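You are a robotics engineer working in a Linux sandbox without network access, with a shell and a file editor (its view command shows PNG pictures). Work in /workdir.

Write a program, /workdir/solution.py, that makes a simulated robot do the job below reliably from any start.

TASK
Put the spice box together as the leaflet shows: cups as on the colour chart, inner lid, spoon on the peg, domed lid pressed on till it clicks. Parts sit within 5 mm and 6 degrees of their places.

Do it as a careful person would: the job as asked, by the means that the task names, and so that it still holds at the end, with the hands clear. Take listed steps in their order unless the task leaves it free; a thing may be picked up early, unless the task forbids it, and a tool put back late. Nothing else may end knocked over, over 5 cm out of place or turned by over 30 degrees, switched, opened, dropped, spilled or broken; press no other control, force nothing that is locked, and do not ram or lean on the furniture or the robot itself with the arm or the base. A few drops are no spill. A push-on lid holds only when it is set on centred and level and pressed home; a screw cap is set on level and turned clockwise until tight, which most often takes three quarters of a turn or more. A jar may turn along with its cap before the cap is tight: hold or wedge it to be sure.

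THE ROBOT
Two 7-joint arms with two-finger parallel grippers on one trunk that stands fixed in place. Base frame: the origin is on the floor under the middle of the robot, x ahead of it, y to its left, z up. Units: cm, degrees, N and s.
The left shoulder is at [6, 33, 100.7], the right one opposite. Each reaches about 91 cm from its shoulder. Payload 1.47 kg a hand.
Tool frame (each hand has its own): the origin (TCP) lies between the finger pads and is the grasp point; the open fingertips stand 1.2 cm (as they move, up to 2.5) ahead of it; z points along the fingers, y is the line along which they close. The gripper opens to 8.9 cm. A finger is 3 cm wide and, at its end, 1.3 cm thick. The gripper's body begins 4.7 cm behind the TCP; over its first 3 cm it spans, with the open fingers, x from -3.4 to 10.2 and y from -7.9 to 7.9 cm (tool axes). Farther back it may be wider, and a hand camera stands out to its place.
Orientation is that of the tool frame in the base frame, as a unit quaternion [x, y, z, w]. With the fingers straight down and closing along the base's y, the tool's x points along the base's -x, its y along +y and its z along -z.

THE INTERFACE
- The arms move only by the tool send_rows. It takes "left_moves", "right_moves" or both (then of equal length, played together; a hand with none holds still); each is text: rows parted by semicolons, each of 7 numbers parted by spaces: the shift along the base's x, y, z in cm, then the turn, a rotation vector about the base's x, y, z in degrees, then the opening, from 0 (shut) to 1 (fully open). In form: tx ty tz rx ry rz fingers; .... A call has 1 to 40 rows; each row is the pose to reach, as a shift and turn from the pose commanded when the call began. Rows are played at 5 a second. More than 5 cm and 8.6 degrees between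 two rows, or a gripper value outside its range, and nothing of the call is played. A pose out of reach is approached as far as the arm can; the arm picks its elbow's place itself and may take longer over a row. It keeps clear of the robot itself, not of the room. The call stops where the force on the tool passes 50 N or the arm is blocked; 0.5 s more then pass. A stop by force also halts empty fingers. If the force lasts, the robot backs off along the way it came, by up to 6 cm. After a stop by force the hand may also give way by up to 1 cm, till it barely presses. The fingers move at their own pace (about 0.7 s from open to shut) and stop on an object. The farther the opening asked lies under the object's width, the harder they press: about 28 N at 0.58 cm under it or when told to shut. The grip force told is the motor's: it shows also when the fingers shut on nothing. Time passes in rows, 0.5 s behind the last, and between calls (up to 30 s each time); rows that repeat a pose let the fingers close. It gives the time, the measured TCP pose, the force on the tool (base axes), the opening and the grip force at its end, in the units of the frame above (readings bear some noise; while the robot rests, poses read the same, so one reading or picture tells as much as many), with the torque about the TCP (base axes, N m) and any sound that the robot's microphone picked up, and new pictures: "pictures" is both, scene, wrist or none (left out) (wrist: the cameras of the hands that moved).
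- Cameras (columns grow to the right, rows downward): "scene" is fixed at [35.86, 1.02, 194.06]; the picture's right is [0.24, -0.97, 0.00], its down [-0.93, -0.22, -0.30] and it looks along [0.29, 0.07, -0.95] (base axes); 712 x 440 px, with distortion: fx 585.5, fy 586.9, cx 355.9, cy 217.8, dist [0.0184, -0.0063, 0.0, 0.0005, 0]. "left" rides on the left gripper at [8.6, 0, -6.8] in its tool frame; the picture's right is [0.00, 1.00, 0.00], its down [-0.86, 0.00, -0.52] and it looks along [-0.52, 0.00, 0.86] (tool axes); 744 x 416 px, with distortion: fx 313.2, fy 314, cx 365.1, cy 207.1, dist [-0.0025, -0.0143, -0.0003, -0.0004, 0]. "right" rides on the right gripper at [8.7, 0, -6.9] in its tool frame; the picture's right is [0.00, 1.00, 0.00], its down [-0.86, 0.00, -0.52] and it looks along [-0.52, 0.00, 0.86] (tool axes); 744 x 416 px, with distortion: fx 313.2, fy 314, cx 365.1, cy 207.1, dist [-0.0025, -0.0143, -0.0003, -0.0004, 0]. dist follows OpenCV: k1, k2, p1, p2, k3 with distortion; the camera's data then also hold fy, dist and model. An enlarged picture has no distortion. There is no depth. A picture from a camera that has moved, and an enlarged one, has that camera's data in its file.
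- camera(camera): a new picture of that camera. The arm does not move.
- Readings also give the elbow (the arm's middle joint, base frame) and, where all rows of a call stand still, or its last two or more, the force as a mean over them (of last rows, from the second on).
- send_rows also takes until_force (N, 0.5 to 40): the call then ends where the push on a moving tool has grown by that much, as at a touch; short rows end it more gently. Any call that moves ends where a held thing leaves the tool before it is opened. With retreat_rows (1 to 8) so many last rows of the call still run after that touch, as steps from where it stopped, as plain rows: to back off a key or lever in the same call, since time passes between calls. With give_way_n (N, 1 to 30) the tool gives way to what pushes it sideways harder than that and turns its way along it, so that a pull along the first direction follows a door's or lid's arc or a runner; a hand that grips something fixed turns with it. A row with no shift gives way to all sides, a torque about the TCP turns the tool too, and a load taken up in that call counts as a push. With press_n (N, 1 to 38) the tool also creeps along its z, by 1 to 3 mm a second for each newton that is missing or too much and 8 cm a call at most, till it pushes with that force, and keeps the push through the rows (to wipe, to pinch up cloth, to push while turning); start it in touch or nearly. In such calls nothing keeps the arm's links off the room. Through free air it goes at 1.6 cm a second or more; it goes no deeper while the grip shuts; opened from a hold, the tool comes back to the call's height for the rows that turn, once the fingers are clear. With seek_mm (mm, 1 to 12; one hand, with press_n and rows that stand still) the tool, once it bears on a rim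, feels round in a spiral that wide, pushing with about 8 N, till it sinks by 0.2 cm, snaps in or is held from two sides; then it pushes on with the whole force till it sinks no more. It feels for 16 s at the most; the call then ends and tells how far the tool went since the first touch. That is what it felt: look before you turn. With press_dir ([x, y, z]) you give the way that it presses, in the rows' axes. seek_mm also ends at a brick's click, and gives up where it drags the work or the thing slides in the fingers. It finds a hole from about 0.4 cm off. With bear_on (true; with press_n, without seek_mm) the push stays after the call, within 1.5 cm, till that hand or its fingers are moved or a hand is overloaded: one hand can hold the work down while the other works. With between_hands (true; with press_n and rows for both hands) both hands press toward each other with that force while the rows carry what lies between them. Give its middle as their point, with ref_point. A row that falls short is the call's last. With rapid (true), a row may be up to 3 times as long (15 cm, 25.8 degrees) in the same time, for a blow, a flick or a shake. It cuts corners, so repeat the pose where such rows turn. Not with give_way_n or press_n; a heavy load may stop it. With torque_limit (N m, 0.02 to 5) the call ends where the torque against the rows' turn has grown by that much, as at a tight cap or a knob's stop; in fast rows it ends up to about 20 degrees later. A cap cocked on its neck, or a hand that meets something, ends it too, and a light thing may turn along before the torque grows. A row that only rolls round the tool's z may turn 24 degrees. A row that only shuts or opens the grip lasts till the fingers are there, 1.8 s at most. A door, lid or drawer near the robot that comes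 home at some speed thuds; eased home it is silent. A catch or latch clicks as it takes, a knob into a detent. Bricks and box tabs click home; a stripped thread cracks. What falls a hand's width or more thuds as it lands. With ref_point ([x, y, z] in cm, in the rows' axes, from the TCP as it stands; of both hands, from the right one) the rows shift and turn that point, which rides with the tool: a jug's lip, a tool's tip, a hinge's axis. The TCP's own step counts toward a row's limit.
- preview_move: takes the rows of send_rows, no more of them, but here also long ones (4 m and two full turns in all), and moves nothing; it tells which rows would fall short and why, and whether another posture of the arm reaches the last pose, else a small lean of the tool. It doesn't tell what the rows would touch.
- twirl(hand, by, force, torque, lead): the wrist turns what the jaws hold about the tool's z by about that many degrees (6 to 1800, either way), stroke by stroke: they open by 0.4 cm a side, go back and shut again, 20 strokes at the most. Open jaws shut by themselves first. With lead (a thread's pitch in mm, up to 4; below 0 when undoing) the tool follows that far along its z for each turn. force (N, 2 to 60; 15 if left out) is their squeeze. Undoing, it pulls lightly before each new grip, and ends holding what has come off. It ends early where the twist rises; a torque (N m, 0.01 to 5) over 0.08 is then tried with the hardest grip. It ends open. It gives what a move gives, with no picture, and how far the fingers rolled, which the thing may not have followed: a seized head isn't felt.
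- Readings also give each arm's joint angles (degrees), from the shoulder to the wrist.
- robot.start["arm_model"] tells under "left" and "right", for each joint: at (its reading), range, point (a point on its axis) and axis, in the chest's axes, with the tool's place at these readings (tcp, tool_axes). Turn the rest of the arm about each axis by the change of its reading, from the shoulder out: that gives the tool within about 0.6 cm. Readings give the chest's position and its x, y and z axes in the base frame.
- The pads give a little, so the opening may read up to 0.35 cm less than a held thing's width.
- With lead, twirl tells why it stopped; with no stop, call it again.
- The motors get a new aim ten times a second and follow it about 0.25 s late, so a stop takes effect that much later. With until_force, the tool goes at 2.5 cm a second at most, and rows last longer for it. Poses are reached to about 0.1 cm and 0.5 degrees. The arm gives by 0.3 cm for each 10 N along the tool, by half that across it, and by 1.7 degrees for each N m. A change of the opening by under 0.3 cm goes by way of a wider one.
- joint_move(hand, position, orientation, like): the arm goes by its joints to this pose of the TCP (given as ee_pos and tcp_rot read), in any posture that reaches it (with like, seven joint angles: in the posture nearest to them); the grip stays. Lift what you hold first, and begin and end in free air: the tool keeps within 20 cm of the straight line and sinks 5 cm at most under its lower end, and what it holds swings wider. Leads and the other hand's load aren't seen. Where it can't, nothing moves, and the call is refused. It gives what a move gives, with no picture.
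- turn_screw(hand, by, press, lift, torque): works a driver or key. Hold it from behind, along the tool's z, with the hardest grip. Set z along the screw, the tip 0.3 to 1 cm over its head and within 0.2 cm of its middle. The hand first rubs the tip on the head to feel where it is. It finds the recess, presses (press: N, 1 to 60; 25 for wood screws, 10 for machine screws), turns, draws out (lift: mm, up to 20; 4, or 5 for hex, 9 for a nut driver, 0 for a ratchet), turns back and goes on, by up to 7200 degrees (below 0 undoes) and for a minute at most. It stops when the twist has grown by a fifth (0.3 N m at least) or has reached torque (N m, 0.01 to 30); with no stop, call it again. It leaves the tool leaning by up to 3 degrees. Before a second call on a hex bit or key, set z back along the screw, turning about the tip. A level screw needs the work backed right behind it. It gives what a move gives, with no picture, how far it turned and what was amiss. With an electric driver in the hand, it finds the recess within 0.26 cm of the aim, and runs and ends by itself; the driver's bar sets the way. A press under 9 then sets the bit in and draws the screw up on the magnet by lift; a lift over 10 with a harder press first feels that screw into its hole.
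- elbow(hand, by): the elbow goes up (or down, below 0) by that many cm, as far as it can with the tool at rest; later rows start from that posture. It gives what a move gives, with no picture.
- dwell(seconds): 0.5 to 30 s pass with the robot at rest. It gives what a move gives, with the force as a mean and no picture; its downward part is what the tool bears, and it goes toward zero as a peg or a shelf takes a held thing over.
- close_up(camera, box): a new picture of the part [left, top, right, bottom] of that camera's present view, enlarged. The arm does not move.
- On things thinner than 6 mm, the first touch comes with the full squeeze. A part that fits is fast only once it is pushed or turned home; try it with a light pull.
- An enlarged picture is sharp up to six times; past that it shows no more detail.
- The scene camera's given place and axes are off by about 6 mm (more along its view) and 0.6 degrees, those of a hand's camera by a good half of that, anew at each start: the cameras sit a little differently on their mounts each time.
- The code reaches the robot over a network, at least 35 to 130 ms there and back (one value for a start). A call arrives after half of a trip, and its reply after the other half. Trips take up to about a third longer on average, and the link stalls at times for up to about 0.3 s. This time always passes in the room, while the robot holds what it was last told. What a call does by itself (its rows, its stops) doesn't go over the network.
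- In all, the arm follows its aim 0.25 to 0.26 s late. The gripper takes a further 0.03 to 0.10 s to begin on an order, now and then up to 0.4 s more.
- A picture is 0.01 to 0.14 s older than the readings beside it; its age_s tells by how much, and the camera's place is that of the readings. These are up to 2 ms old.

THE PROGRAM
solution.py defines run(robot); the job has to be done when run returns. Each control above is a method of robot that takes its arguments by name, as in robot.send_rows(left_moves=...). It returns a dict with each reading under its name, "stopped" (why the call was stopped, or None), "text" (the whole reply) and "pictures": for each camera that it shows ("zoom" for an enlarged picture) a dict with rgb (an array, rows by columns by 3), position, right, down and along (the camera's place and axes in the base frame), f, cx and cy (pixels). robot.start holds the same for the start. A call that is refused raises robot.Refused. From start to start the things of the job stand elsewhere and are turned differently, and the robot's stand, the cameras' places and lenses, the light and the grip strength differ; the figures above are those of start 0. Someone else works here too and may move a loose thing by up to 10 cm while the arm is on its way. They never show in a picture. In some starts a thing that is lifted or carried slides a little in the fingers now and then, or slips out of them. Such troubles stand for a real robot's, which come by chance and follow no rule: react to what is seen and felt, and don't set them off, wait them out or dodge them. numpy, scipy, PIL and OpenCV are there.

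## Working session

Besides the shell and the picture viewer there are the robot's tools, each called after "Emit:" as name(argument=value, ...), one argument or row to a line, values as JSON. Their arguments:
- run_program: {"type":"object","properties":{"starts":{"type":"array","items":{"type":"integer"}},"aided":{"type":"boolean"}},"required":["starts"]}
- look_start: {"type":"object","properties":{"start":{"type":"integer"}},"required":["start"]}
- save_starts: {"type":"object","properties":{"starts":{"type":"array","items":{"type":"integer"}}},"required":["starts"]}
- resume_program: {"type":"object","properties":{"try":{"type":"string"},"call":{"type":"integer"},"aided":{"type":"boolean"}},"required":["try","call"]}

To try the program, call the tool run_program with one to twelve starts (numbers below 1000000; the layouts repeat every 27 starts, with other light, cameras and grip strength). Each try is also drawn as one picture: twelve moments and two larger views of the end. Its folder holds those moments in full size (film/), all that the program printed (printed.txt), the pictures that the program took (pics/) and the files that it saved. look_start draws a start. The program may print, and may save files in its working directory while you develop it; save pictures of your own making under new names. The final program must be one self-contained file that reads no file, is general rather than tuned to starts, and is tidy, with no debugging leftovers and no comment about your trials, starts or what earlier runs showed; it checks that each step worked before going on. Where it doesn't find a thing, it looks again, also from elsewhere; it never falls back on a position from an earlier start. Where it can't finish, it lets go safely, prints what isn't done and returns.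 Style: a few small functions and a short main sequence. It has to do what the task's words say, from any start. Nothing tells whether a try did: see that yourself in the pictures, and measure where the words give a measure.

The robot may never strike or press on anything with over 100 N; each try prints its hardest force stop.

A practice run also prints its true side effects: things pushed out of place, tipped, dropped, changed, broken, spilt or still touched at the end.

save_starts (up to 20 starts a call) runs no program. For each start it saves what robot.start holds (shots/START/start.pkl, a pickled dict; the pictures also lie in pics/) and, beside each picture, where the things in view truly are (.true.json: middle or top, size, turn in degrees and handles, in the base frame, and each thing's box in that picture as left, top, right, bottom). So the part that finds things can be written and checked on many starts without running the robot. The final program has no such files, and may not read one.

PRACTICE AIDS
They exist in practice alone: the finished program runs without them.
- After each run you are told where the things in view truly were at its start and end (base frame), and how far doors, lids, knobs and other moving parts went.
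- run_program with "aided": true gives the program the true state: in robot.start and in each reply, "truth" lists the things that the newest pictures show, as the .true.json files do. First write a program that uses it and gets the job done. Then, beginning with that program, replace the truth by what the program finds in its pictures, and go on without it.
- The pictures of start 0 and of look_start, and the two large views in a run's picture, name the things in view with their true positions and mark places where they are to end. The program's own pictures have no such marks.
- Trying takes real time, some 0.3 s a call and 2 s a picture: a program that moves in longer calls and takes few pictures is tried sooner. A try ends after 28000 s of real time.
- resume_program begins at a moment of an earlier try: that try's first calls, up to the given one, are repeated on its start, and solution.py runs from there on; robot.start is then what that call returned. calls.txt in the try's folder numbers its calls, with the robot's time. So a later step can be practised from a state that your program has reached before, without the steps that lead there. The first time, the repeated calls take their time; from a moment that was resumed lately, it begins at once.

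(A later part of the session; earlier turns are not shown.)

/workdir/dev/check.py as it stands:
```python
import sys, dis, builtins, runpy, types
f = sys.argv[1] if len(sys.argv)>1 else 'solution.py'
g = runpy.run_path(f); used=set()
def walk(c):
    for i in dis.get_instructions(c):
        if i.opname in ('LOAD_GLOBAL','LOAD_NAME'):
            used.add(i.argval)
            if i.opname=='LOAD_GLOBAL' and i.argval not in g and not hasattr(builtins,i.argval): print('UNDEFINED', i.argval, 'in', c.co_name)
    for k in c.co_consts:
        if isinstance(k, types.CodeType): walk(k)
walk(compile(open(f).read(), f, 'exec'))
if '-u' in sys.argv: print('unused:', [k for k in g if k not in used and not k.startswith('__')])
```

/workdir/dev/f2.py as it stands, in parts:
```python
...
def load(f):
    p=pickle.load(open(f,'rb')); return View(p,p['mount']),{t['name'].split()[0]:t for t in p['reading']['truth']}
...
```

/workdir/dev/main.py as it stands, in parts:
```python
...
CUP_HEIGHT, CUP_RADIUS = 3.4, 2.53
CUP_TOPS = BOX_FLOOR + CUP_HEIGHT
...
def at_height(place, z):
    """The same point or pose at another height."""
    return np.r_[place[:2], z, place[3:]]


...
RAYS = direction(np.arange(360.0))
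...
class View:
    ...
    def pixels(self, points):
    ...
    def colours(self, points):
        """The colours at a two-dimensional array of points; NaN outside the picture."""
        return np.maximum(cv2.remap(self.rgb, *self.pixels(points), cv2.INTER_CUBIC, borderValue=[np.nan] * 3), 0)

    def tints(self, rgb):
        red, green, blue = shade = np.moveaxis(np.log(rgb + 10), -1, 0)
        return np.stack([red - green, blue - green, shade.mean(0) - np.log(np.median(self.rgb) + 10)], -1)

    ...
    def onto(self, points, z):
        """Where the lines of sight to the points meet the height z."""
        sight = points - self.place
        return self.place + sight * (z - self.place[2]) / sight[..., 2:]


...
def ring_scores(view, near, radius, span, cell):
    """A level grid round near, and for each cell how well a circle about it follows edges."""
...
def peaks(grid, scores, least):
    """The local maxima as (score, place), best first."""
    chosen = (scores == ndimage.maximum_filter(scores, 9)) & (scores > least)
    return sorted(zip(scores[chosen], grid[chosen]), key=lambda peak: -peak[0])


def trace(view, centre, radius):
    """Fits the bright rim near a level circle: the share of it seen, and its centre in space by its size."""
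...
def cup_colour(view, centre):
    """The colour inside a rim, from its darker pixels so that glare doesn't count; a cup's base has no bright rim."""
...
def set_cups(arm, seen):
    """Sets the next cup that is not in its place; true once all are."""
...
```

```bash
cd /workdir && sed -n 620,910p dev/main.py; cat dev/tail.py; cat dev/sab.py; cat dev/build.sh
```

```text
def carry(arm, pose):
    """Takes the held part up to the height of the pose, then over to it."""
    arm.rise(pose[2])
    check_hold(arm)
    arm.move(pose, 2)
    check_hold(arm)


def check_box(view, box):
    share, centre = trace(view, box, BOX_RADIUS)
    if share < 0.3 or apart(view.onto(centre, BOX_RIM), box) > 0.35:
        raise Trouble('the box has moved')


def lower(arm, pose, clear):
    """Lowers the part to the pose from clear above it; if it lands on an edge, tries a little aside."""
    for nudge in [np.zeros(3), *(0.22 * direction(pose[3] + np.array([0, 180, 90, 270, 45, 225, 135, 315])))]:
        aim = shifted(pose, nudge)
        arm.move(aim + (clear + 0.3) * UP, 0.6)
        arm.move(aim + clear * UP, 0.3)
        arm.feel(aim, 2.5)
        check_hold(arm)
        if arm.pose[2] < pose[2] + 0.6:
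            return
        arm.rise(pose[2] + clear)
    raise Trouble('the part does not go in')


def transfer(arm, start, grip, put, way_out=UP[:3]):
    """Picks a part up and has put() set it down; if that fails, the part goes back. Ends clear of it."""
    lifted = False
    try:
        pick(arm, start, grip, way_out)
        lifted = True
        put()
    except Trouble:
        if lifted and arm.width > 0.3:
            carry(arm, at_height(start, max(arm.pose[2] + 1, start[2] + 6.5)))
            arm.feel(start - 0.6 * UP)
        raise
    finally:
        arm.let_go_at = arm.pose
        arm.grip(grip.opening)
        arm.rise(max(arm.pose[2] + 3.5, 84))


# ---------------------------------------------------------------- the steps

def slot(box, colour):
    angle, distance = CHART[colour]
    return at_height(box + distance * direction(angle), CUP_TOPS)


def clearance(spots, box, others):
    """The gap between a cup at each spot and the box's wall or the nearest other cup."""
    return np.min([abs(apart(spots, box) - BOX_RADIUS) - 2.6] + [apart(spots, other) - 5.2 for other in others], 0)


def spare_spot(near, box, others):
    """A place on the table with room for a cup and for a leaning hand behind it."""
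    def cost(spot):
        hand = spot - np.arange(0, 21, 4)[:, None] * direction(RIGHTING_HEADING)
        return apart(spot, near) / 30 - min(clearance(hand, box, others).min(), 7)

    spots = [np.array([x, y, TABLE]) for x, y in product(range(60, 73, 3), range(25, 56, 3))]
    return min((spot for spot in spots if apart(spot, box) > 12), key=cost)


def move_cup(arm, cup, goal, box, others):
    """Pinches a cup's wall and sets it down at the goal."""
    def headings(top, others):
        return lambda side: [(abs(swing) / 20 + 60 * max(0, 0.3 - finger_room(top, heading, side, box, others)), heading)
                             for swing in range(-80, 81, 10) for heading in [arm.bearing(top) + swing]]

    # Between six neighbours there is no room for a finger: that cup is held high and let slide home.
    hemmed_in = sum(apart(goal, other) < 6 for other in others) > 4

    def depth(lean):
        return min(1.0 + 0.03 * lean, WALL_GRIP.depth) if hemmed_in else WALL_GRIP.depth

    ends = [(cup, headings(cup, others)), (goal, headings(goal, [] if hemmed_in else others))]
    start, end = plan(arm, ends, depth, (1, -1))
    spots = goal + np.r_[0.15 * RAYS[::30], 0.3 * RAYS[::30], np.zeros((1, 3))]
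    entry = spots[np.argmax(np.minimum(clearance(spots, box, others), 0.5) - 0.2 * apart(spots, goal))]

    def put():
        lift = BOX_RIM + 0.8 + CUP_HEIGHT - goal[2]
        carry(arm, end + lift * UP)
        view = arm.view()
        if apart(goal, box) < BOX_RADIUS:
            check_box(view, box)
        expected = goal + arm.pose[:3] - end[:3]
        share, held = trace(view, expected, CUP_RADIUS)
        if share < 0.25 or apart(held, expected) > 0.5:
            raise Trouble('the cup sits askew in the fingers')
        sag = max(expected[2] - held[2], 0)
        above = depth(end[4]) + 0.15 if hemmed_in else sag + 0.3
        lower(arm, shifted(end, entry - goal) + above * UP, lift + sag - above - 0.4)
        if not hemmed_in:
            arm.feel(end + above * UP)
            arm.feel(end - 0.3 * UP, 2)

    transfer(arm, start, WALL_GRIP, put)


def set_upright(arm, part, found, spot, heading, box, cups):
    """Takes a fallen part to a free spot and turns it toward upright; an upturned cup needs two goes."""
    grip, start, end = plan_righting(arm, part, found, spot, heading, box, cups)

    def put():
        carry(arm, at_height(end, 87))
        arm.move(end + 1.5 * UP, 1)
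        arm.feel(end - UP)

    transfer(arm, start, grip, put, found[3:] if grip is part.grip else UP[:3])


def note_cups(seen, cups):
    seen.update({colour + ' cup': centre for colour, centre in cups.items()})
    return cups


def other_cups(seen, colour):
    return [seen[other + ' cup'] for other in CHART if other != colour and other + ' cup' in seen]


def set_cups(arm, seen):
    """Sets the next cup that is not in its place; true once all are."""
    box = locate_box(arm, seen)
    inside = note_cups(seen, find_cups(arm.view(), box, 6.5, box))
    astray = [colour for colour in CHART if colour not in inside or apart(inside[colour], slot(box, colour)) > 0.4]
    if not astray:
        return True
    colour = seen['last cup'] = seen['last cup'] if seen.get('last cup') in astray else astray[0]
    cup = locate(arm, seen, colour + ' cup',
                 lambda view, near, span: note_cups(seen, find_cups(view, near, span, box)).get(colour), 17)
    if cup is None or seen['failures'] > 2:
        others = other_cups(seen, colour)
        found = locate_fallen(arm, CUP, TINTS[colour], box, others)
        seen[colour + ' cup'] = spot = spare_spot(found, box, others)
        set_upright(arm, CUP, found, spot, RIGHTING_HEADING, box, others)
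        return False
    goal = slot(box, colour)
    for other in astray:
        if other != colour and other in inside and apart(inside[other], goal) < 4.6:
            colour, cup = other, inside[other]
            goal = at_height(spare_spot(cup, box, other_cups(seen, colour)), TABLE + CUP_HEIGHT)
    if apart(cup, goal) > 0.3:
        move_cup(arm, cup, goal, box, other_cups(seen, colour))
        seen[colour + ' cup'] = goal
    return False


def locate_lid(arm, seen, lid):
    """The lid's centre and whether it sits in its place; a lid that lies askew is first laid back."""
    centre = locate(arm, seen, lid.name, partial(find_lid, lid), 19)
    if centre is not None and centre[2] < BOX_FLOOR + lid.below:
        seen.setdefault(lid.name + ' at first', centre)
        return centre, False
    if centre is not None and apart(centre, locate_box(arm, seen)) < 0.4 and (lid is INNER_LID or 'click' in seen):
        return centre, True
    if lid.name + ' at first' not in seen:
        raise Trouble(f'the {lid.name} is not to be seen')
    found = locate_fallen(arm, lid, BRASS, seen['box'], [])
    seen[lid.name] = spot = seen[lid.name + ' at first']
    set_upright(arm, lid, found, spot, arm.bearing(spot), seen['box'], [])
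    raise Trouble(f'the {lid.name} lay askew')


def lid_poses(arm, lid, centre, box):
    tops = [centre + [0, 0, lid.above], at_height(box, SEATS[lid.name] + lid.above)]
    ends = [(top, lambda side, top=top: [(0, arm.bearing(top))]) for top in tops]
    return plan(arm, ends, lambda lean: lid.grip.depth)


def set_inner_lid(arm, seen):
    """Lays the inner lid on the cups, by its peg; true if it lies there."""
    centre, seated = locate_lid(arm, seen, INNER_LID)
    if seated:
        return True
    box = locate_box(arm, seen)
    start, end = lid_poses(arm, INNER_LID, centre, box)

    def put():
        carry(arm, end + 2.6 * UP)
        seen[INNER_LID.name] = box
        lower(arm, end - 0.2 * UP, 2.1)

    transfer(arm, start, PEG_GRIP, put)
    return False


def set_spoon(arm, seen):
    """Slips the spoon's ring over the peg; true if it lies there and points as on the leaflet."""
    if not set_inner_lid(arm, seen):
        return False
    box = seen['box']
    goal = at_height(find_peg(arm.view(), box), LID_TOP + SPOON_HEIGHT)
    spoon = locate(arm, seen, 'spoon', partial(find_spoon, box), 17)
    if spoon is None:
        raise Trouble('the spoon is not to be seen')
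    if apart(spoon, goal) < 0.4 and abs(wrap(spoon[3] - SPOON_DIRECTION)) < 3:
        return True
    # The handle passes between the fingers, a little off their middle where that helps the reach.
    hold = min((160, 180, 200, -20, 0, 20), key=lambda a: max(abs(wrap(spoon[3] + a - arm.bearing(spoon))),
                                                             abs(wrap(SPOON_DIRECTION + a - arm.bearing(goal)))))
    ends = [(spoon[:3], lambda side: [(0, wrap(spoon[3] + hold))]),
            (goal, lambda side: [(0, wrap(SPOON_DIRECTION + hold))])]
    start, end = plan(arm, ends, lambda lean: RING_GRIP.depth)

    def put():
        carry(arm, end + 2.9 * UP)
        check_box(arm.view(), box)
        lower(arm, end - 0.1 * UP, 2.5)
        seen['spoon'] = goal

    transfer(arm, start, RING_GRIP, put)
    return False


def set_dome(arm, seen):
    """Presses the domed lid on till it clicks; true if it sits home on the box."""
    centre, seated = locate_lid(arm, seen, DOME)
    if seated or not set_spoon(arm, seen):
        return seated
    box = seen['box']
    start, end = lid_poses(arm, DOME, centre, box)

    def put():
        carry(arm, end + 2.8 * UP)
        arm.move(end + 1.6 * UP, 0.4)
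        arm.move(end + 1.3 * UP, 0.3)
        arm.feel(end - 2.5 * UP, 33)
        sounds = arm.reading['text'].partition('heard:')[2]
        arm.move(arm.pose + 0.03 * max(arm.reading[arm.side + '_contact_force'][2], 0) * UP, 0.3)
        if 'snap' not in sounds and 'click' not in sounds:
            raise Trouble('the lid did not click')
        seen[DOME.name] = seen['click'] = box

    transfer(arm, start, KNOB_GRIP, put)
    return False


def achieve(step, arm, seen):
    """Repeats a step until it reports that its result is there."""
    seen['failures'] = 0
    for _ in range(40):
        try:
            if step(arm, seen):
                return
            seen['failures'] = 0
        except Trouble as trouble:
            seen['failures'] += 1
            if seen['failures'] > 6:
                raise
            print(f'Trying again: {trouble}.')
            arm.rise(88)
            if seen['failures'] > 1:
                arm.unfold()
    raise Trouble('it does not come out right')


def run(robot):
    left, right = Arm(robot, 'left'), Arm(robot, 'right')
    steps = [('setting up the right camera', calibrate, right), ('setting up the left camera', calibrate, left),
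             ('the cups', set_cups, left), ('the inner lid', set_inner_lid, right),
             ('the spoon', set_spoon, right), ('the domed lid', set_dome, right)]
    seen = {}
    left.unfold()
    right.unfold()
    try:
        while steps:
            _, step, arm = steps[0]
            achieve(step, arm, seen)
            steps.pop(0)
            if not steps or steps[0][2] is not arm:
                arm.glide(arm.home, 2.5)
        print('The spice box is put together.')
    except (Trouble, robot.Refused) as trouble:
        print(f'Stopped: {trouble}. Not done:', ', '.join(step[0] for step in steps))
        arm.rise(88)
        arm.glide(arm.home, 2.5)


# ======== dev tail
import pickle, time, sys
class Spy:
    def __init__(s, robot, n): s.robot, s.n, s.start, s.Refused, s.k, s.truth, s.t = robot, n, robot.start, robot.Refused, 0, {}, 0; s.last = robot.start
    def __getattr__(s, k):
        f = getattr(s.robot, k)
        def g(**kw):
            s.k += 1
            if s.k > s.n: raise RuntimeError('budget')
            r = f(**kw); s.t = r.get('time', s.t)
            if r.get('truth'): s.truth = {t['name'].split()[0]: t for t in r['truth']}
            if k == 'camera':
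                for t in r.get('truth', []):
                    if t['tilt'] > 3 and t['name'] not in ODD and 'chart' not in t['name'] and 'leaf' not in t['name']: ODD.add(t['name']); log('TILTED', t['name'], t['centre'], t['tilt'], t['yaw'])
                    if t['tilt'] <= 3: ODD.discard(t['name'])
                fr = sys._getframe(); names = []
                while fr: names.append(fr.f_code.co_name); fr = fr.f_back
                tag = '.'.join(n for n in names[::-1] if n.startswith(('set_','locate_','calib','put')))
                pickle.dump(dict(r['pictures'][kw['camera']], mount=ARMS[kw['camera']].mount, reading=dict({k:v for k,v in s.last.items() if k!='pictures'}, truth=r.get('truth', []))), open('p%03d_%s.pkl' % (s.k, tag), 'wb'))
            else: s.last = r
            if r.get('stopped') and 'as much as was asked' not in r['stopped']: log('STOP', r['stopped'][:110], 'at', r[('left' if 'left_moves' in kw else 'right')+'_ee_pos'])
            if 'heard' in r['text']: log('HEARD', r['text'].partition('heard:')[2][:40].strip())
            return r
        return g
ODD = set(); ARMS = {}; LOG = open('log.txt', 'w'); SPY = [None]
def log(*a): print('%3d %5.1f' % (SPY[0].k, SPY[0].t), *[np.round(x, 2) if isinstance(x, (np.ndarray, float)) else x for x in a], file=LOG, flush=True)
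np.set_printoptions(suppress=True, linewidth=200)
def wrapf(name, after=None, before=None):
    f = globals()[name]
    def g(*a, **k):
        if before: before(*a, **k)
        try: r = f(*a, **k)
        except Trouble as e: log('TROUBLE', name, str(e)[:90]); raise
        if after: after(r, *a, **k)
        return r
    g.__name__ = name; globals()[name] = g
KEY = {'box': 'round', 'inner': 'brass', 'spoon': 'spice'}
def true_xy(name):
    k = name.split()[0]; t = SPY[0].truth.get(KEY.get(k, k))
    if t is None: return None
    return np.array(t['centre'])-(2.7*direction(t['yaw']) if k == 'spoon' else 0)
def _loc(r, arm, seen, name, *a):
    if r is None: return log('NOT located', name)
    k = name.split()[0]; LAST[0] = KEY.get(k, k); LAST[1:] = [SPY[0].truth.get(LAST[0])]; t = true_xy(name); log('located', name, r, *(['err', (r[:2]-t[:2])] if t is not None else []))
wrapf('locate', _loc)
wrapf('find_peg', lambda r, view, box: log('peg', r-box, 'err', r[:2]-true_xy('inner')[:2] if true_xy('inner') is not None else ''))
wrapf('fit_mount', lambda r, p, c: log('mount', r[0], float(r[1]), len(p)))
wrapf('plan', lambda r, *a: log('plan', *r))
def _pk(r, arm, pose, grip, *a):
    t = LAST[1] if len(LAST) > 1 else None; HELD[:] = [LAST[0], arm, None if t is None else rel(arm, t), None if t is None else t['yaw']-arm.pose[3]]
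    log('picked', arm.pose-pose, 'w', arm.width, 'f', arm.reading[arm.side+'_finger_force'])
wrapf('pick', _pk)
def _ff(r, views, part, tint, near, span, box, cups):
    k = [c for c in TINTS if TINTS[c] == tint]; k = k[0] if k else KEY.get(part.name.split()[0], 'domed'); t = SPY[0].truth.get(k)
    log('fallen', k, 'near', near[:2], span, 'score', float(r[0]), r[1][:3], 'tilt %d az %d' % (np.degrees(np.arccos(r[1][5])), azimuth(r[1][3:])), *(['err', r[1][:3]-t['centre'], 'true tilt', t['tilt']] if t else []))
wrapf('fit_fallen', _ff)
wrapf('plan_righting', lambda r, arm, part, found, spot, heading, box, cups: log('righting', r[0].opening, r[1], r[2], 'room', float(hand_room(r[1], r[0].opening, box, cups))))
wrapf('locate_fallen')
wrapf('lower', lambda r, arm, pose, clear: log('lowered', arm.pose-pose))
def _carry(arm, pose): pass
wrapf('carry')
def _cb(view, box):
    sh, c = trace(view, box, BOX_RADIUS); log('check_box', float(sh), (view.onto(c, BOX_RIM)-box)[:2])
    if HELD and HELD[0] in SPY[0].truth and HELD[2] is not None:
        arm, t = HELD[1], SPY[0].truth[HELD[0]]
        log('inhand', HELD[0], rel(arm, t)-HELD[2], 'tilt', t['tilt'], 'yaw', float(wrap(t['yaw']-arm.pose[3]-HELD[3])), 'lean', int(arm.pose[4]), 'w', arm.width)
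HELD = []; LAST = [None]
def rel(arm, t): return Rotation.from_euler('z', -arm.pose[3], degrees=True).apply(np.array(t['centre'])-arm.pose[:3])
wrapf('check_box', before=_cb)
def _cups(r, view, near, span, box):
    if span == 6.5: log('in box', *['%s %s' % (c, np.round((p-slot(box, c))[:2], 2)) for c, p in r.items() if apart(p, box) < 8])
wrapf('find_cups', _cups)
def _tr(r, view, centre, radius):
    if sys._getframe(2).f_code.co_name == 'put' and radius < 3: log('held', float(r[0]), r[1]-centre)
wrapf('trace', _tr)
_init = Arm.__init__
def init(self, robot, side): _init(self, robot, side); ARMS[side] = self
Arm.__init__ = init
_feel = Arm.feel
def feel(self, goal, force=3):
    r = _feel(self, goal, force)
    if r or force > 10: log('  touch', force, (self.pose-goal)[:3], 'F', self.reading[self.side+'_contact_force'], self.reading[self.side+'_wrist_torque'])
    return r
Arm.feel = feel
_move = Arm.move
def move(self, goal, step=2.5):
    _move(self, goal, step); e = self.pose-goal; q = self.reading[self.side+'_joint angles']
    if np.linalg.norm(e[:3]) > 0.45 or abs(e[3:]).max() > 1.5 or abs(q[5]) < 8 or abs(q[2]) > 60: log('  off', e, 'goal', goal, 'q', q)
Arm.move = move
_run = run
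def run(robot):
    SPY[0] = Spy(robot, 1300); _run(SPY[0]); log('end')

# ---- saboteur: lets go of parts in mid-carry
_carry0 = carry; SAB = {'n': 0, 'rng': None}
def carry(arm, pose):
    if SAB['rng'] is None:
        SAB['rng'] = np.random.default_rng(int(1000*sum(SPY[0].start['left_ee_pos'])) % 2**31)
        SAB['when'] = set(SAB['rng'].choice(8, 3, replace=False).tolist()); SAB['lids'] = {k: 1 for k in ('set_inner_lid', 'set_spoon', 'set_dome')}
    rng = SAB['rng']; fr = sys._getframe(1); names = []
    while fr: names.append(fr.f_code.co_name); fr = fr.f_back
    if names[0] == 'put' and 'set_upright' not in names:
        if 'move_cup' in names: hit = SAB['n'] in SAB['when']; SAB['n'] += 1
        else: hit = SAB['lids'].pop(names[2], 0)
        if hit:
            arm.rise(pose[2]); a = arm.pose; share = rng.uniform(0.3, 1.0) if 'move_cup' in names else rng.uniform(0.5, 1.0)
            change = pose-a; n = int(np.linalg.norm(change[:3])/1.8)+3; sh = np.linspace(0, 1, n+1)[1:]; k = min(int(share*n), n-1)
            turns = attitude(*(a+sh[:, None]*change).T[3:])*arm.turn.inv(); rows = np.c_[sh[:, None]*change[:3], turns.as_rotvec(degrees=True)]
            rows = rows[:k+1]; rows = np.r_[rows, rows[-1:], rows[-1:]]
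            op = [(0 if i < k-1 else (arm.width+0.8)/8.9) for i in range(len(rows))]
            arm.reading = arm.robot.send_rows(**{arm.side+'_moves': ';'.join(' '.join('%.3f' % v for v in [*r, o]) for r, o in zip(rows, op))})
            arm.grip(arm.width+0.5); arm.grip(0); log('SABOTAGE', names[2], arm.pose[:3], 'w', arm.width); check_hold(arm)
    _carry0(arm, pose)
#!/bin/bash
cd /workdir; cat dev/main.py dev/tail.py $1 > solution.py; (cd /tmp; python3 /workdir/dev/check.py /workdir/solution.py)
```

```bash
cd /workdir && cat dev/f2.py dev/f5.py dev/f8.py dev/pv.py; ls runs | tail -30; grep -n "NOT" runs/027_*/log.txt; ls runs/027_start250 | head -80
```

```text
import sys,pickle,glob,time,numpy as np
sys.path.insert(0,'dev'); from main import *
np.set_printoptions(suppress=True,precision=2,linewidth=200)
def load(f):
    p=pickle.load(open(f,'rb')); return View(p,p['mount']),{t['name'].split()[0]:t for t in p['reading']['truth']}
def samples():
    for f in sorted(glob.glob('runs/026_*/c_*0.pkl'))+['runs/023_start223/c_red0.pkl','runs/023_start223/c_black0.pkl']:
        d,col=f.rsplit('/c_'); col=col[:-5]
        vs=[load(g) for g in sorted(glob.glob(d+'/c_%s?.pkl'%col))]; ws=[load(g) for g in sorted(glob.glob(d+'/wide?.pkl'))]
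        T={}
        for _,t in ws+vs: T.update(t)
        yield d[-3:],col,T,[v for v,_ in vs],ws
if __name__=='__main__':
    rows=[];cells=[]
    for run,col,T,vs,ws in samples():
        t=T[col]; c=np.array(t['centre'])
        if t['tilt']==90:
            p=c+[0,0,2.6]+0.3*RAYS[::30]
            print(run,col.ljust(6),*[np.median(v.tints(v.colours(p[None])[0]),0) for v in vs[:3]],'table',np.median(vs[0].tints(vs[0].rgb[:250]).reshape(-1,3),0))
        ims=[]
        for v in vs[:4]:
            x,y=v.pixels(c); ims.append(cv2.getRectSubPix(v.rgb[:,:,::-1].astype(np.uint8),(106,106),(float(x),float(y))))
        while len(ims)<4: ims.append(ims[0]*0)
        im=np.hstack(ims); cv2.putText(im,run+col,(2,10),0,0.35,(0,255,255),1); cells.append(im)
    while len(cells)%3: cells.append(cells[0]*0)
    cv2.imwrite('pics/m1.png',np.vstack([np.hstack(cells[i:i+3]) for i in range(0,len(cells),3)]))
import sys; sys.path.insert(0,'dev')
from f3 import *
def job2(a):
    i,faint=a; main.FAINT=faint
    run,col,T,vs,ws=S[i]; box=np.array(T['round']['centre']); t=T[col]; c=np.array(t['centre'])
    if run+col in ('243red','245red'): return None
    cups=[np.array(T[k]['centre'])+[0,0,1.7] for k in CHART if k in T and k!=col]
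    s,g=fit_fallen(vs[:3],CUP,TINTS[col],c+[1,-1,0],4,box,cups)
    neg=0
    if apart(c,box)<9 and i%2==0:
        oc=['white','black','green','pink'][i//2%4]
        neg=fit_fallen(vs[:3],CUP,TINTS[oc],c,6,box,cups+[c+[0,0,1.7]])[0]
        if neg>0.6: print('  neg',run,col,oc,round(neg,2))
    return run+col,s,np.linalg.norm(g[:3]-c),abs(np.degrees(np.arccos(g[5]))-t['tilt']),azimuth(g[3:]),neg
AZ={'240black':-14,'240blue':151,'240yellow':-107,'241black':-168,'241blue':61,'241pink':33,'241yellow':30,'242pink':-66,'243black':9,'243yellow':159,'244black':149,'244pink':159,'245pink':63,'223red':25}
if __name__=='__main__':
    cv2.setNumThreads(1)
    for faint in map(float,sys.argv[1:]):
        with mp.Pool(2) as p: R=[r for r in p.map(job2,[(i,faint) for i in range(len(S))]) if r]
        bad=[r for r in R if r[2]>0.6 or r[3]>12 or (r[0] not in('244green','244yellow','223black') and abs(wrap(r[4]-AZ.get(r[0],120)))>25)]
        print(faint,'scores',np.sort([r[1] for r in R])[[0,1,2,3,15]],'err',np.sort([r[2] for r in R])[[15,-3,-2,-1]],'neg',np.sort([r[5] for r in R])[-5:],'bad',[(r[0],round(r[1],2),round(r[2],1),int(r[3])) for r in bad],flush=True)
import sys; sys.path.insert(0,'dev')
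from f2 import *
fs=sorted(glob.glob('runs/026_*/c_*.pkl')+glob.glob('runs/026_*/wide*.pkl')+glob.glob('runs/023_start22[03]/c_*.pkl')+glob.glob('runs/023_start223/wide*.pkl'))+sorted(glob.glob('runs/021_start212/p1[0-3]*.pkl'))
for d in sorted(glob.glob('runs/024_*')+glob.glob('runs/021_*')): fs+=sorted(glob.glob(d+'/p*set_cups*.pkl'))[1:40:4]
R=np.array([1.6,2.0,2.2,2.3,2.4,2.53,2.65,2.8]); D={};cells={'white':[],'base':[]}
for f in fs:
    try: v,T=load(f)
    except Exception as e: continue
    for k in CHART:
        if k not in T: continue
        t=T[k]; c=np.array(t['centre']); x,y=v.pixels(c)
        if not(45<x<700 and 45<y<225): continue
        kind='base' if t['tilt']>170 else 'white' if k=='white' and t['tilt']<3 and c[2]<77 else None
        if kind:
            s,p=trace(v,c+[0,0,1.7],CUP_RADIUS)
            if s<0.45: continue
            sh=np.log(v.colours(p+R[:,None,None]*RAYS[::3]).mean(-1)+10)
            key=(kind,'far' if v.place[2]-77>30 else 'near')
            D.setdefault(key,[]).append(np.r_[np.nanmedian(sh-sh[5],1), np.nanmean(sh[5]-sh[2]>0.05), np.nanmean(abs(sh[5]-sh[2])), np.nanmean(abs(np.diff(sh[5]))), np.nanmean(abs(sh[0]-sh[2]))])
            g=level_grid(p,3.2,0.1); cells[kind].append(np.nan_to_num(v.colours(g))[:,:,::-1].astype(np.uint8))
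for k,v in D.items(): print(k,len(v)); print(np.percentile(v,[0,5,50,95,100],axis=0))
rng=np.random.default_rng(0); rows=[]
for k,n in (('white',4),('base',2)):
    idx=rng.choice(len(cells[k]),n*19)
    rows+=[np.hstack([cells[k][i][:64,:64] for i in idx[j*19:j*19+19]]) for j in range(n)]
cv2.imwrite('pics/m1.png',np.vstack(rows))
import sys,pickle,cv2,numpy as np
# usage: pv.py cols scale files.pkl... [@name for a crop round that thing]
cols,sc=int(sys.argv[1]),float(sys.argv[2]); fs=[a for a in sys.argv[3:] if a[0]!='@']; crop=[a[1:] for a in sys.argv[3:] if a[0]=='@']; cells=[]
for f in fs:
    p=pickle.load(open(f,'rb')); im=p['rgb'][:,:,::-1].copy()
    if crop:
        name,half=crop[0].split(':'); half=int(half)
        t=[t for t in p['reading']['truth'] if t['name'].startswith(name)]
        if t:
            d=np.array(t[0]['centre'])-p['position']; z=d@p['along']; c=(p['cx']+p['f']*(d@p['right'])/z, p['cy']+p['f']*(d@p['down'])/z)
        else: c=(372,208)
        im=cv2.getRectSubPix(im,(2*half,2*half),c)
    im=cv2.resize(im,None,fx=sc,fy=sc,interpolation=cv2.INTER_AREA if sc<1 else cv2.INTER_CUBIC)
    cv2.putText(im,f.split('start')[-1][:24],(3,12),0,0.4,(0,255,255),1); cells.append(im)
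while len(cells)%cols: cells.append(cells[0]*0)
cv2.imwrite('pics/m1.png',np.vstack([np.hstack(cells[i:i+cols]) for i in range(0,len(cells),cols)]))
022_start204
023_start220
023_start221
023_start222
023_start223
024_start224
024_start225
024_start226
024_start227
024_start228
024_start229
024_start230
024_start231
024_start232
024_start233
024_start234
024_start235
025_start235
026_start240
026_start241
026_start242
026_start243
026_start244
026_start245
027_start250
027_start251
027_start252
027_start253
027_start254
027_start255
runs/027_start250/log.txt:17: 74 123.7 NOT located white cup
runs/027_start250/log.txt:33:139 237.8 NOT located white cup
runs/027_start250/log.txt:70:253 446.2 NOT located black cup
runs/027_start250/log.txt:103:353 637.6 NOT located pink cup
runs/027_start250/log.txt:136:455 825.2 NOT located inner lid
runs/027_start250/log.txt:160:538 989.5 NOT located spoon
runs/027_start251/log.txt:24: 96 162.2 NOT located white cup
runs/027_start251/log.txt:36:147 256.4 NOT located white cup
runs/027_start251/log.txt:57:228 415.9 NOT located white cup
runs/027_start251/log.txt:66:281 518.7 NOT located white cup
runs/027_start251/log.txt:74:324 604.2 NOT located white cup
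runs/027_start251/log.txt:82:369 694.8 NOT located white cup
runs/027_start251/log.txt:90:416 787.2 NOT located white cup
runs/027_start252/log.txt:24: 94 155.1 NOT located white cup
runs/027_start252/log.txt:50:169 293.1 NOT located red cup
runs/027_start252/log.txt:119:336 589.7 NOT located inner lid
runs/027_start252/log.txt:125:376 660.1 NOT located inner lid
runs/027_start252/log.txt:168:518 906.0 NOT located domed lid
runs/027_start253/log.txt:160:453 736.3 NOT located spoon
runs/027_start253/log.txt:164:483 802.1 NOT located spoon
runs/027_start253/log.txt:173:533 904.5 NOT located spoon
runs/027_start253/log.txt:182:590 1029.8 NOT located spoon
runs/027_start254/log.txt:34:109 178.8 NOT located red cup
runs/027_start254/log.txt:42:142 243.0 NOT located red cup
runs/027_start254/log.txt:49:175 307.3 NOT located red cup
runs/027_start254/log.txt:56:208 373.2 NOT located red cup
runs/027_start254/log.txt:63:241 437.7 NOT located red cup
runs/027_start254/log.txt:71:274 502.7 NOT located red cup
runs/027_start255/log.txt:40:153 203.6 NOT located white cup
runs/027_start255/log.txt:173:479 746.2 NOT located domed lid
calls.txt
film
film.png
log.txt
p004_calibrate.locate_box.pkl
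p006_calibrate.locate_box.pkl
p008_calibrate.pkl
p010_calibrate.pkl
p012_calibrate.pkl
p014_calibrate.pkl
p016_calibrate.pkl
p018_calibrate.pkl
p021_calibrate.locate_box.pkl
p023_calibrate.pkl
p025_calibrate.pkl
p027_calibrate.pkl
p029_calibrate.pkl
p031_calibrate.pkl
p033_calibrate.pkl
p035_set_cups.locate_box.pkl
p036_set_cups.pkl
p038_set_cups.pkl
p040_set_cups.pkl
p047_set_cups.put.pkl
p056_set_cups.locate_box.pkl
p057_set_cups.pkl
p059_set_cups.pkl
p061_set_cups.pkl
p063_set_cups.pkl
p065_set_cups.pkl
p067_set_cups.pkl
p069_set_cups.pkl
p071_set_cups.pkl
p074_set_cups.pkl
p076_set_cups.locate_fallen.pkl
p078_set_cups.locate_fallen.pkl
p080_set_cups.locate_fallen.pkl
p082_set_cups.locate_fallen.pkl
p084_set_cups.locate_fallen.pkl
p086_set_cups.locate_fallen.pkl
p094_set_cups.locate_box.pkl
p095_set_cups.pkl
p097_set_cups.pkl
p099_set_cups.pkl
p101_set_cups.pkl
p103_set_cups.pkl
p105_set_cups.pkl
p119_set_cups.locate_box.pkl
p120_set_cups.pkl
p122_set_cups.pkl
p124_set_cups.pkl
p126_set_cups.pkl
p128_set_cups.pkl
p130_set_cups.pkl
p132_set_cups.pkl
p134_set_cups.pkl
p136_set_cups.pkl
p139_set_cups.pkl
p141_set_cups.locate_fallen.pkl
p143_set_cups.locate_fallen.pkl
p145_set_cups.locate_fallen.pkl
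p147_set_cups.locate_fallen.pkl
p149_set_cups.locate_fallen.pkl
p151_set_cups.locate_fallen.pkl
p153_set_cups.locate_fallen.pkl
p155_set_cups.locate_fallen.pkl
p157_set_cups.locate_fallen.pkl
p159_set_cups.locate_fallen.pkl
p171_set_cups.locate_box.pkl
p172_set_cups.pkl
p174_set_cups.pkl
p181_set_cups.put.pkl
p190_set_cups.locate_box.pkl
p191_set_cups.pkl
p193_set_cups.pkl
p200_set_cups.put.pkl
p209_set_cups.locate_box.pkl
p210_set_cups.pkl
p212_set_cups.pkl
p225_set_cups.locate_box.pkl
```

```bash
cd /workdir && cat > dev/g1.py <<'E'
import sys; sys.path.insert(0,'dev')
from f2 import *
for f in sorted(glob.glob('runs/027_start250/p0[3-7]*set_cups.pkl'))+sorted(glob.glob('runs/027_start255/p1[2-5]*set_cups.pkl'))+sorted(glob.glob('runs/027_start252/p0[3-9]*set_cups.pkl')):
    v,T=load(f)
    if 'white' not in T: continue
    t=T['white']; c=np.array(t['centre']); top=c+[0,0,1.7]
    x,y=v.pixels(top)
    s,p=trace(v,top,CUP_RADIUS)
    rgb = v.colours(p + np.array([1.2, 1.6, 2.0, 2.2, 2.3, CUP_RADIUS])[:, None, None] * RAYS[::4])
    print(f[9:-4],c,t['tilt'],'px',int(x),int(y),'d %.0f'%(v.place[2]-77.4),'share %.2f'%s,p-top,cup_colour(v,p),'rim %.2f'%np.mean(rgb[5].sum(-1) > 1.05 * rgb[3].sum(-1)),v.tints(np.nanpercentile(rgb[:5], 18, axis=(0, 1))))
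E
python3 dev/g1.py 2>&1 | grep -v Warn; sed -n 1,35p runs/027_start250/log.txt | cut -c1-220
```

```text
  return fnb._ureduce(a,
start250/p036_set_cups [55.7 29.6 75.7] 0 px 124 446 d 23 share 0.00 [0. 0. 0.] green rim 0.00 [nan nan nan]
start250/p038_set_cups [55.7 29.6 75.7] 0 px 298 334 d 37 share 0.83 [-0.42  0.31 -0.81] white rim 0.56 [ 0.04 -0.08 -0.04]
start250/p040_set_cups [55.7 29.6 75.7] 0 px 234 284 d 18 share 0.70 [-0.06  0.04  0.  ] white rim 0.58 [ 0.1  -0.12 -0.89]
start250/p057_set_cups [55.7 29.6 75.7] 0 px 127 452 d 23 share 0.00 [0. 0. 0.] green rim 0.00 [nan nan nan]
start250/p059_set_cups [55.7 29.6 75.7] 0 px 297 333 d 37 share 0.84 [-0.44  0.33 -0.8 ] white rim 0.56 [ 0.04 -0.09 -0.06]
start250/p061_set_cups [55.7 29.6 75.7] 0 px 120 407 d 19 share 0.44 [ 0.03 -0.34  0.39] white rim 0.44 [ 0.05 -0.09 -0.81]
start250/p063_set_cups [55.7 29.6 75.7] 0 px 389 225 d 36 share 0.82 [-0.48 -0.06 -1.2 ] white rim 0.51 [ 0.04 -0.1  -0.05]
start250/p065_set_cups [55.7 29.6 75.7] 0 px 367 415 d 37 share 0.36 [-0.94  0.04 -1.28] upturned rim 0.13 [ 0.03 -0.06  0.16]
start250/p067_set_cups [55.7 29.6 75.7] 0 px 185 339 d 37 share 0.41 [-0.36  1.94 -2.18] upturned rim 0.29 [ 0.05 -0.08 -0.8 ]
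start250/p069_set_cups [55.7 29.6 75.7] 0 px 213 487 d 37 share 0.00 [0. 0. 0.] green rim 0.00 [nan nan nan]
start250/p071_set_cups [55.7 29.6 75.7] 0 px 493 345 d 37 share 0.38 [-0.46 -0.38 -0.81] upturned rim 0.30 [ 0.06 -0.1  -0.91]
start250/p074_set_cups [55.7 29.6 75.7] 0 px 120 526 d 37 share 0.00 [0. 0. 0.] green rim 0.00 [nan nan nan]
start255/p125_set_cups [63.1 17.4 75.7] 0 px 249 304 d 24 share 0.45 [-0.18  0.18 -0.62] white rim 0.34 [ 0.07 -0.09 -0.81]
start255/p127_set_cups [63.1 17.4 75.7] 0 px 449 147 d 19 share 0.99 [-0.   -0.12 -0.02] white rim 0.67 [ 0.08 -0.13 -0.24]
start255/p129_set_cups [63.1 17.4 75.7] 0 px 359 204 d 19 share 0.99 [ 0.   -0.08 -0.  ] white rim 0.91 [ 0.07 -0.11 -0.29]
start255/p131_set_cups [63.1 17.4 75.7] 0 px 273 248 d 19 share 0.78 [ 0.01 -0.11  0.08] white rim 0.64 [ 0.07 -0.13 -0.32]
start255/p133_set_cups [63.1 17.4 75.7] 0 px 357 205 d 19 share 0.98 [-0.02 -0.07  0.01] white rim 0.93 [ 0.06 -0.1  -0.28]
start255/p135_set_cups [63.1 17.4 75.7] 0 px 273 247 d 19 share 0.78 [ 0.02 -0.14  0.08] white rim 0.62 [ 0.07 -0.14 -0.32]
start255/p137_set_cups [63.1 17.4 75.7] 0 px 358 206 d 19 share 0.93 [-0.03 -0.1   0.02] white rim 0.90 [ 0.07 -0.1  -0.27]
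start255/p139_set_cups [63.1 17.4 75.7] 0 px 275 246 d 19 share 0.73 [ 0.03 -0.13  0.08] white rim 0.62 [ 0.09 -0.13 -0.32]
start255/p141_set_cups [63.1 17.4 75.7] 0 px 357 207 d 19 share 0.93 [-0.01 -0.09 -0.  ] white rim 0.91 [ 0.07 -0.1  -0.28]
start255/p143_set_cups [63.1 17.4 75.7] 0 px 275 246 d 19 share 0.79 [ 0.01 -0.11  0.07] white rim 0.60 [ 0.08 -0.12 -0.3 ]
start255/p145_set_cups [63.1 17.4 75.7] 0 px 356 205 d 20 share 0.99 [-0.02 -0.12 -0.01] white rim 0.94 [ 0.07 -0.11 -0.27]
start255/p147_set_cups [63.1 17.4 75.7] 0 px 270 245 d 19 share 0.76 [-0.   -0.13  0.07] white rim 0.62 [ 0.08 -0.13 -0.31]
start255/p149_set_cups [63.1 17.4 75.7] 0 px 358 207 d 19 share 0.94 [-0.01 -0.07  0.  ] white rim 0.90 [ 0.07 -0.11 -0.28]
start255/p151_set_cups [63.1 17.4 75.7] 0 px 273 247 d 19 share 0.80 [ 0.03 -0.14  0.09] white rim 0.62 [ 0.07 -0.13 -0.33]
start255/p153_set_cups [63.1 17.4 75.7] 0 px 358 208 d 19 share 0.95 [ 0.   -0.11  0.03] white rim 0.93 [ 0.07 -0.11 -0.27]
start252/p036_set_cups [57.4 29.4 75.7] 0 px 159 503 d 23 share 0.00 [0. 0. 0.] green rim 0.00 [nan nan nan]
start252/p038_set_cups [57.4 29.4 75.7] 0 px 291 315 d 37 share 0.73 [-0.42  0.53 -1.26] white rim 0.57 [ 0.07 -0.14 -0.05]
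start252/p040_set_cups [57.4 29.4 75.7] 0 px 186 222 d 18 share 0.86 [ 0.04  0.09 -0.01] white rim 0.58 [ 0.08 -0.14 -0.02]
start252/p057_set_cups [57.4 29.4 75.7] 0 px 159 504 d 23 share 0.00 [0. 0. 0.] green rim 0.00 [nan nan nan]
start252/p059_set_cups [57.4 29.4 75.7] 0 px 361 203 d 18 share 0.96 [ 0.01  0.12 -0.01] white rim 0.98 [ 0.07 -0.15 -0.14]
start252/p073_set_cups [73.6 11.9 80.2] 22 px 265 234 d 23 share 0.78 [-0.01 -0.51  0.12] white rim 0.87 [ 0.07 -0.13 -0.15]
start252/p075_set_cups [73.6 11.9 80.2] 22 px 821 -240 d 18 share 0.00 [0. 0. 0.] green rim 0.00 [nan nan nan]
start252/p077_set_cups [73.6 11.9 80.2] 22 px 409 143 d 37 share 0.62 [-0.   -0.32 -0.48] white rim 0.71 [ 0.07 -0.14 -0.07]
start252/p079_set_cups [73.6 11.9 80.2] 22 px 357 225 d 19 share 0.83 [ 0.02 -0.24 -0.11] white rim 0.63 [ 0.08 -0.15 -0.21]
start252/p081_set_cups [73.6 11.9 80.2] 22 px 585 45 d 35 share 0.28 [ 0.3  -1.34 -1.68] white rim 0.47 [ 0.09 -0.14 -0.03]
start252/p083_set_cups [73.6 11.9 80.2] 22 px 520 260 d 37 share 0.41 [-1.   -1.85 -3.69] white rim 0.66 [ 0.12 -0.17 -0.1 ]
start252/p085_set_cups [73.6 11.9 80.2] 22 px 199 130 d 36 share 0.54 [ 0.07 -0.29 -0.28] white rim 0.74 [ 0.06 -0.11  0.21]
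start252/p087_set_cups [73.6 11.9 80.2] 22 px 394 237 d 19 share 0.63 [ 0.01 -0.26 -0.4 ] white rim 0.77 [ 0.1  -0.15 -0.23]
start252/p089_set_cups [73.6 11.9 80.2] 22 px 260 308 d 37 share 0.58 [ 0.28 -0.95  1.07] white rim 0.52 [ 0.07 -0.14 -0.09]
start252/p091_set_cups [73.6 11.9 80.2] 22 px 708 239 d 37 share 0.25 [ 0.18 -2.35 -1.73] white rim 0.34 [ 0.1  -0.19  0.04]
start252/p094_set_cups [73.6 11.9 80.2] 22 px 83 346 d 37 share 0.28 [ 0.07 -0.02  0.03] white rim 0.42 [ 0.06 -0.12 -0.07]
  6  14.3 located box [64.79  4.52 79.2 ] err [ 0.49 -0.08]
 18  30.6 mount [-0.17  0.18 -0.25  0.22  0.29  0.3 ] 0.08 6
 21  38.6 located box [63.68  4.64 79.2 ] err [-0.62  0.04]
 33  55.0 mount [-0.33 -0.42 -0.13 -0.28 -0.19 -0.07] 0.04 6
 35  56.9 located box [64.26  4.61 79.2 ] err [-0.04  0.01]
 36  56.9 in box
 40  63.2 located green cup [58.64 19.98 77.4 ] err [-0.06  0.08]
 40  63.2 plan [ 58.11  17.84  78.1  -13.9    0.     0.  ] [ 60.7    7.26  78.5  -23.12   0.     0.  ]
 44  71.5 picked [-0.03  0.11  0.02 -0.24 -0.01  0.11] w 0.84 f 28.1
 47  75.3 check_box 0.5 [0.01 0.01]
 47  75.3 inhand green [-0.12  0.12  0.07] tilt 0 yaw 2.82 lean 0 w 0.84
 47  75.3 held 0.71 [-0.03 -0.09  0.1 ]
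 50  82.1 lowered [-0.04 -0.04  0.04  0.16 -0.02  0.11]
 52  84.8   touch 2 [-0.02 -0.01  0.32] F [0.7, -0.4, 0.2] [-0.02, -0.01, -0.03]
 56  89.8 located box [64.24  4.66 79.2 ] err [-0.06  0.06]
 57  89.8 in box green [-0.06 -0.06]
 74 123.7 NOT located white cup
 80 131.4 fallen white near [64.24  4.66] 8 score 0.47 [57.47  3.66 78.39] tilt 99 az 3 err [  1.77 -25.94   2.69] true tilt 0
 86 142.7 fallen white near [60.68  7.25] 6 score 0.7 [56.97  5.89 76.88] tilt 84 az -8 err [  1.27 -23.71   1.18] true tilt 0
 86 142.7 righting 6.6 [56.27  6.03 78.14 -8.51 -4.33 -1.64] [ 71.18  50.17  76.1  -55.    65.     0.  ] room -0.07
 88 151.8   touch 3 [-0.06 -0.04  0.25] F [0.7, 0.7, 1.1] [0.03, 0.01, 0.02]
 89 153.1   touch 3 [-0.05  0.04  3.24] F [0.6, 1.3, 1.6] [0.03, 0.0, 0.01]
 89 153.1 TROUBLE pick something is in the way of the fingers
 94 159.3 located box [64.24  4.65 79.2 ] err [-0.06  0.05]
 95 159.3 in box green [-0.05 -0.05]
105 177.6 located white cup [55.67 29.63 77.4 ] err [-0.03  0.03]
105 177.6 plan [55.53 27.44 78.1  -3.88  0.    0.  ] [ 66.14   7.27  78.5  -21.23   0.     0.  ]
109 185.7 picked [ 0.08  0.07 -0.06  0.09 -0.   -0.  ] w 0.9 f 28.2
113 193.0 SABOTAGE move_cup [62.58 13.89 84.16] w 0.02
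119 201.9 TILTED white spice cup [58.6, 14.5, 76.6] 90 11.0
119 201.9 located box [64.25  4.62 79.2 ] err [-0.05  0.02]
120 201.9 in box green [-0.06 -0.06]
139 237.8 NOT located white cup
145 245.4 fallen white near [64.25  4.62] 8 score 0.46 [57.56  3.89 78.29] tilt 96 az 4 err [ -1.04 -10.61   1.69] true tilt 90
151 257.1 fallen white near [62.58 13.89] 6 score 0.51 [58.64 14.29 76.34] tilt 15 az -60 err [ 0.04 -0.21 -0.26] true tilt 90
```

```bash
cd /workdir && cat > dev/g2.py <<'E'
import sys; sys.path.insert(0,'dev')
from f2 import *
for f,span in [('runs/027_start250/p059_set_cups.pkl',30),('runs/027_start250/p061_set_cups.pkl',13),('runs/027_start250/p063_set_cups.pkl',30),('runs/027_start255/p129_set_cups.pkl',13),('runs/027_start255/p131_set_cups.pkl',13)]:
    view,T=load(f); near=view.onto(view.place+view.axes[2],77)
    print(f,near, {k:t['centre'] for k,t in T.items()})
    scores = ring_scores(view, at_height(near, CUP_TOPS - 0.2), CUP_RADIUS, span + CUP_RADIUS, 0.15)
    for sc, guess in peaks(*scores, 0.42)[:14]:
        share, centre = trace(view, guess, CUP_RADIUS); print('  %.2f %.2f'%(sc,share),centre,cup_colour(view,centre))
E
python3 dev/g2.py 2>&1 | grep -v Warn; python3 dev/pv.py 2 0.9 runs/027_start250/p061_set_cups.pkl runs/027_start250/p063_set_cups.pkl runs/027_start255/p129_set_cups.pkl runs/027_start255/p131_set_cups.pkl
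```

```text
runs/027_start250/p059_set_cups.pkl [68.49 18.   77.  ] {'round': [64.3, 4.6, 76.6], 'yellow': [67.8, 20.4, 75.7], 'red': [68.2, 28.5, 75.7], 'white': [55.7, 29.6, 75.7], 'green': [61.5, 9.2, 76.1], 'pink': [78.6, 36.9, 75.7], 'blue': [64.4, 38.4, 75.7], 'black': [76.0, 25.0, 75.7], 'brass': [79.7, -17.7, 75.1], 'spice': [63.5, -12.3, 74.5], 'domed': [59.9, -27.4, 76.6], 'leaflet': [103.2, 14.5, 87.3], 'colour': [100.2, -33.9, 82.9]}
  0.87 0.90 [67.73 20.47 77.15] yellow
  0.83 0.71 [61.43  9.18 77.92] white
  0.77 0.95 [68.08 28.56 77.51] red
  0.73 0.91 [78.5  37.05 77.26] pink
  0.72 0.99 [75.92 25.11 77.25] black
  0.66 0.54 [56.9  28.69 79.83] white
  0.64 0.62 [64.35 38.41 77.55] blue
  0.62 0.38 [62.19 10.04 75.34] white
  0.52 0.24 [56.92 29.51 76.09] white
  0.43 0.16 [44.4  10.94 76.06] black
runs/027_start250/p061_set_cups.pkl [61.66  9.4  77.  ] {'round': [64.3, 4.6, 76.6], 'yellow': [67.8, 20.4, 75.7], 'red': [68.2, 28.5, 75.7], 'white': [55.7, 29.6, 75.7], 'green': [61.5, 9.2, 76.1], 'pink': [78.6, 36.9, 75.7], 'blue': [64.4, 38.4, 75.7], 'black': [76.0, 25.0, 75.7], 'brass': [79.7, -17.7, 75.1], 'spice': [63.5, -12.3, 74.5], 'domed': [59.9, -27.4, 76.6], 'leaflet': [103.2, 14.5, 87.3], 'colour': [100.2, -33.9, 82.9]}
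  0.92 1.00 [67.74 20.42 77.49] yellow
  0.83 0.96 [61.5   9.23 77.94] green
  0.42 0.27 [74.88 23.68 76.21] black
runs/027_start250/p063_set_cups.pkl [57.94 32.47 77.  ] {'round': [64.3, 4.6, 76.6], 'yellow': [67.8, 20.4, 75.7], 'red': [68.2, 28.5, 75.7], 'white': [55.7, 29.6, 75.7], 'green': [61.5, 9.2, 76.1], 'pink': [78.6, 36.9, 75.7], 'blue': [64.4, 38.4, 75.7], 'black': [76.0, 25.0, 75.7], 'brass': [79.7, -17.7, 75.1], 'spice': [63.5, -12.3, 74.5], 'domed': [59.9, -27.4, 76.6], 'colour': [100.2, -33.9, 82.9]}
  0.85 0.84 [67.74 20.43 77.18] yellow
  0.84 0.95 [64.33 38.46 77.4 ] blue
  0.81 1.00 [68.05 28.61 77.46] red
  0.79 0.54 [61.67 10.13 79.12] green
  0.77 0.99 [75.88 25.11 77.34] black
  0.73 0.82 [55.22 29.54 76.2 ] white
  0.54 0.17 [57.03 30.27 76.44] white
  0.51 0.37 [78.21 36.88 76.53] pink
  0.49 0.28 [60.67  8.68 78.28] green
  0.43 0.14 [43.75 20.57 77.35] black
runs/027_start255/p129_set_cups.pkl [62.82 17.09 77.  ] {'round': [66.4, 7.0, 76.6], 'yellow': [68.1, 21.4, 75.7], 'red': [68.9, 29.1, 75.7], 'white': [63.1, 17.4, 75.7], 'green': [63.7, 11.6, 76.1], 'pink': [70.9, 38.6, 75.7], 'blue': [58.9, 38.5, 75.7], 'black': [80.0, 28.8, 75.7], 'brass': [80.3, -13.9, 75.1], 'spice': [58.0, -11.1, 74.5], 'domed': [60.4, -27.0, 76.6], 'colour': [90.2, -37.6, 82.9], 'leaflet': [102.4, 6.8, 87.3]}
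  0.92 1.00 [68.05 21.24 77.45] yellow
  0.87 1.00 [68.88 28.98 77.46] red
  0.81 0.79 [63.65 11.61 78.23] white
  0.72 0.98 [63.1  17.32 77.39] white
  0.57 0.26 [68.56 26.99 78.22] red
runs/027_start255/p131_set_cups.pkl [63.46 11.07 77.  ] {'round': [66.4, 7.0, 76.6], 'yellow': [68.1, 21.4, 75.7], 'red': [68.9, 29.1, 75.7], 'white': [63.1, 17.4, 75.7], 'green': [63.7, 11.6, 76.1], 'pink': [70.9, 38.6, 75.7], 'blue': [58.9, 38.5, 75.7], 'black': [80.0, 28.8, 75.7], 'brass': [80.3, -13.9, 75.1], 'spice': [58.0, -11.1, 74.5], 'domed': [60.4, -27.0, 76.6], 'colour': [90.2, -37.6, 82.9], 'leaflet': [102.4, 6.8, 87.3]}
  0.91 1.00 [68.04 21.21 77.49] yellow
  0.83 0.99 [63.66 11.44 77.94] green
  0.68 0.78 [63.11 17.28 77.48] white
  0.46 0.20 [68.87 25.73 77.95] red
```

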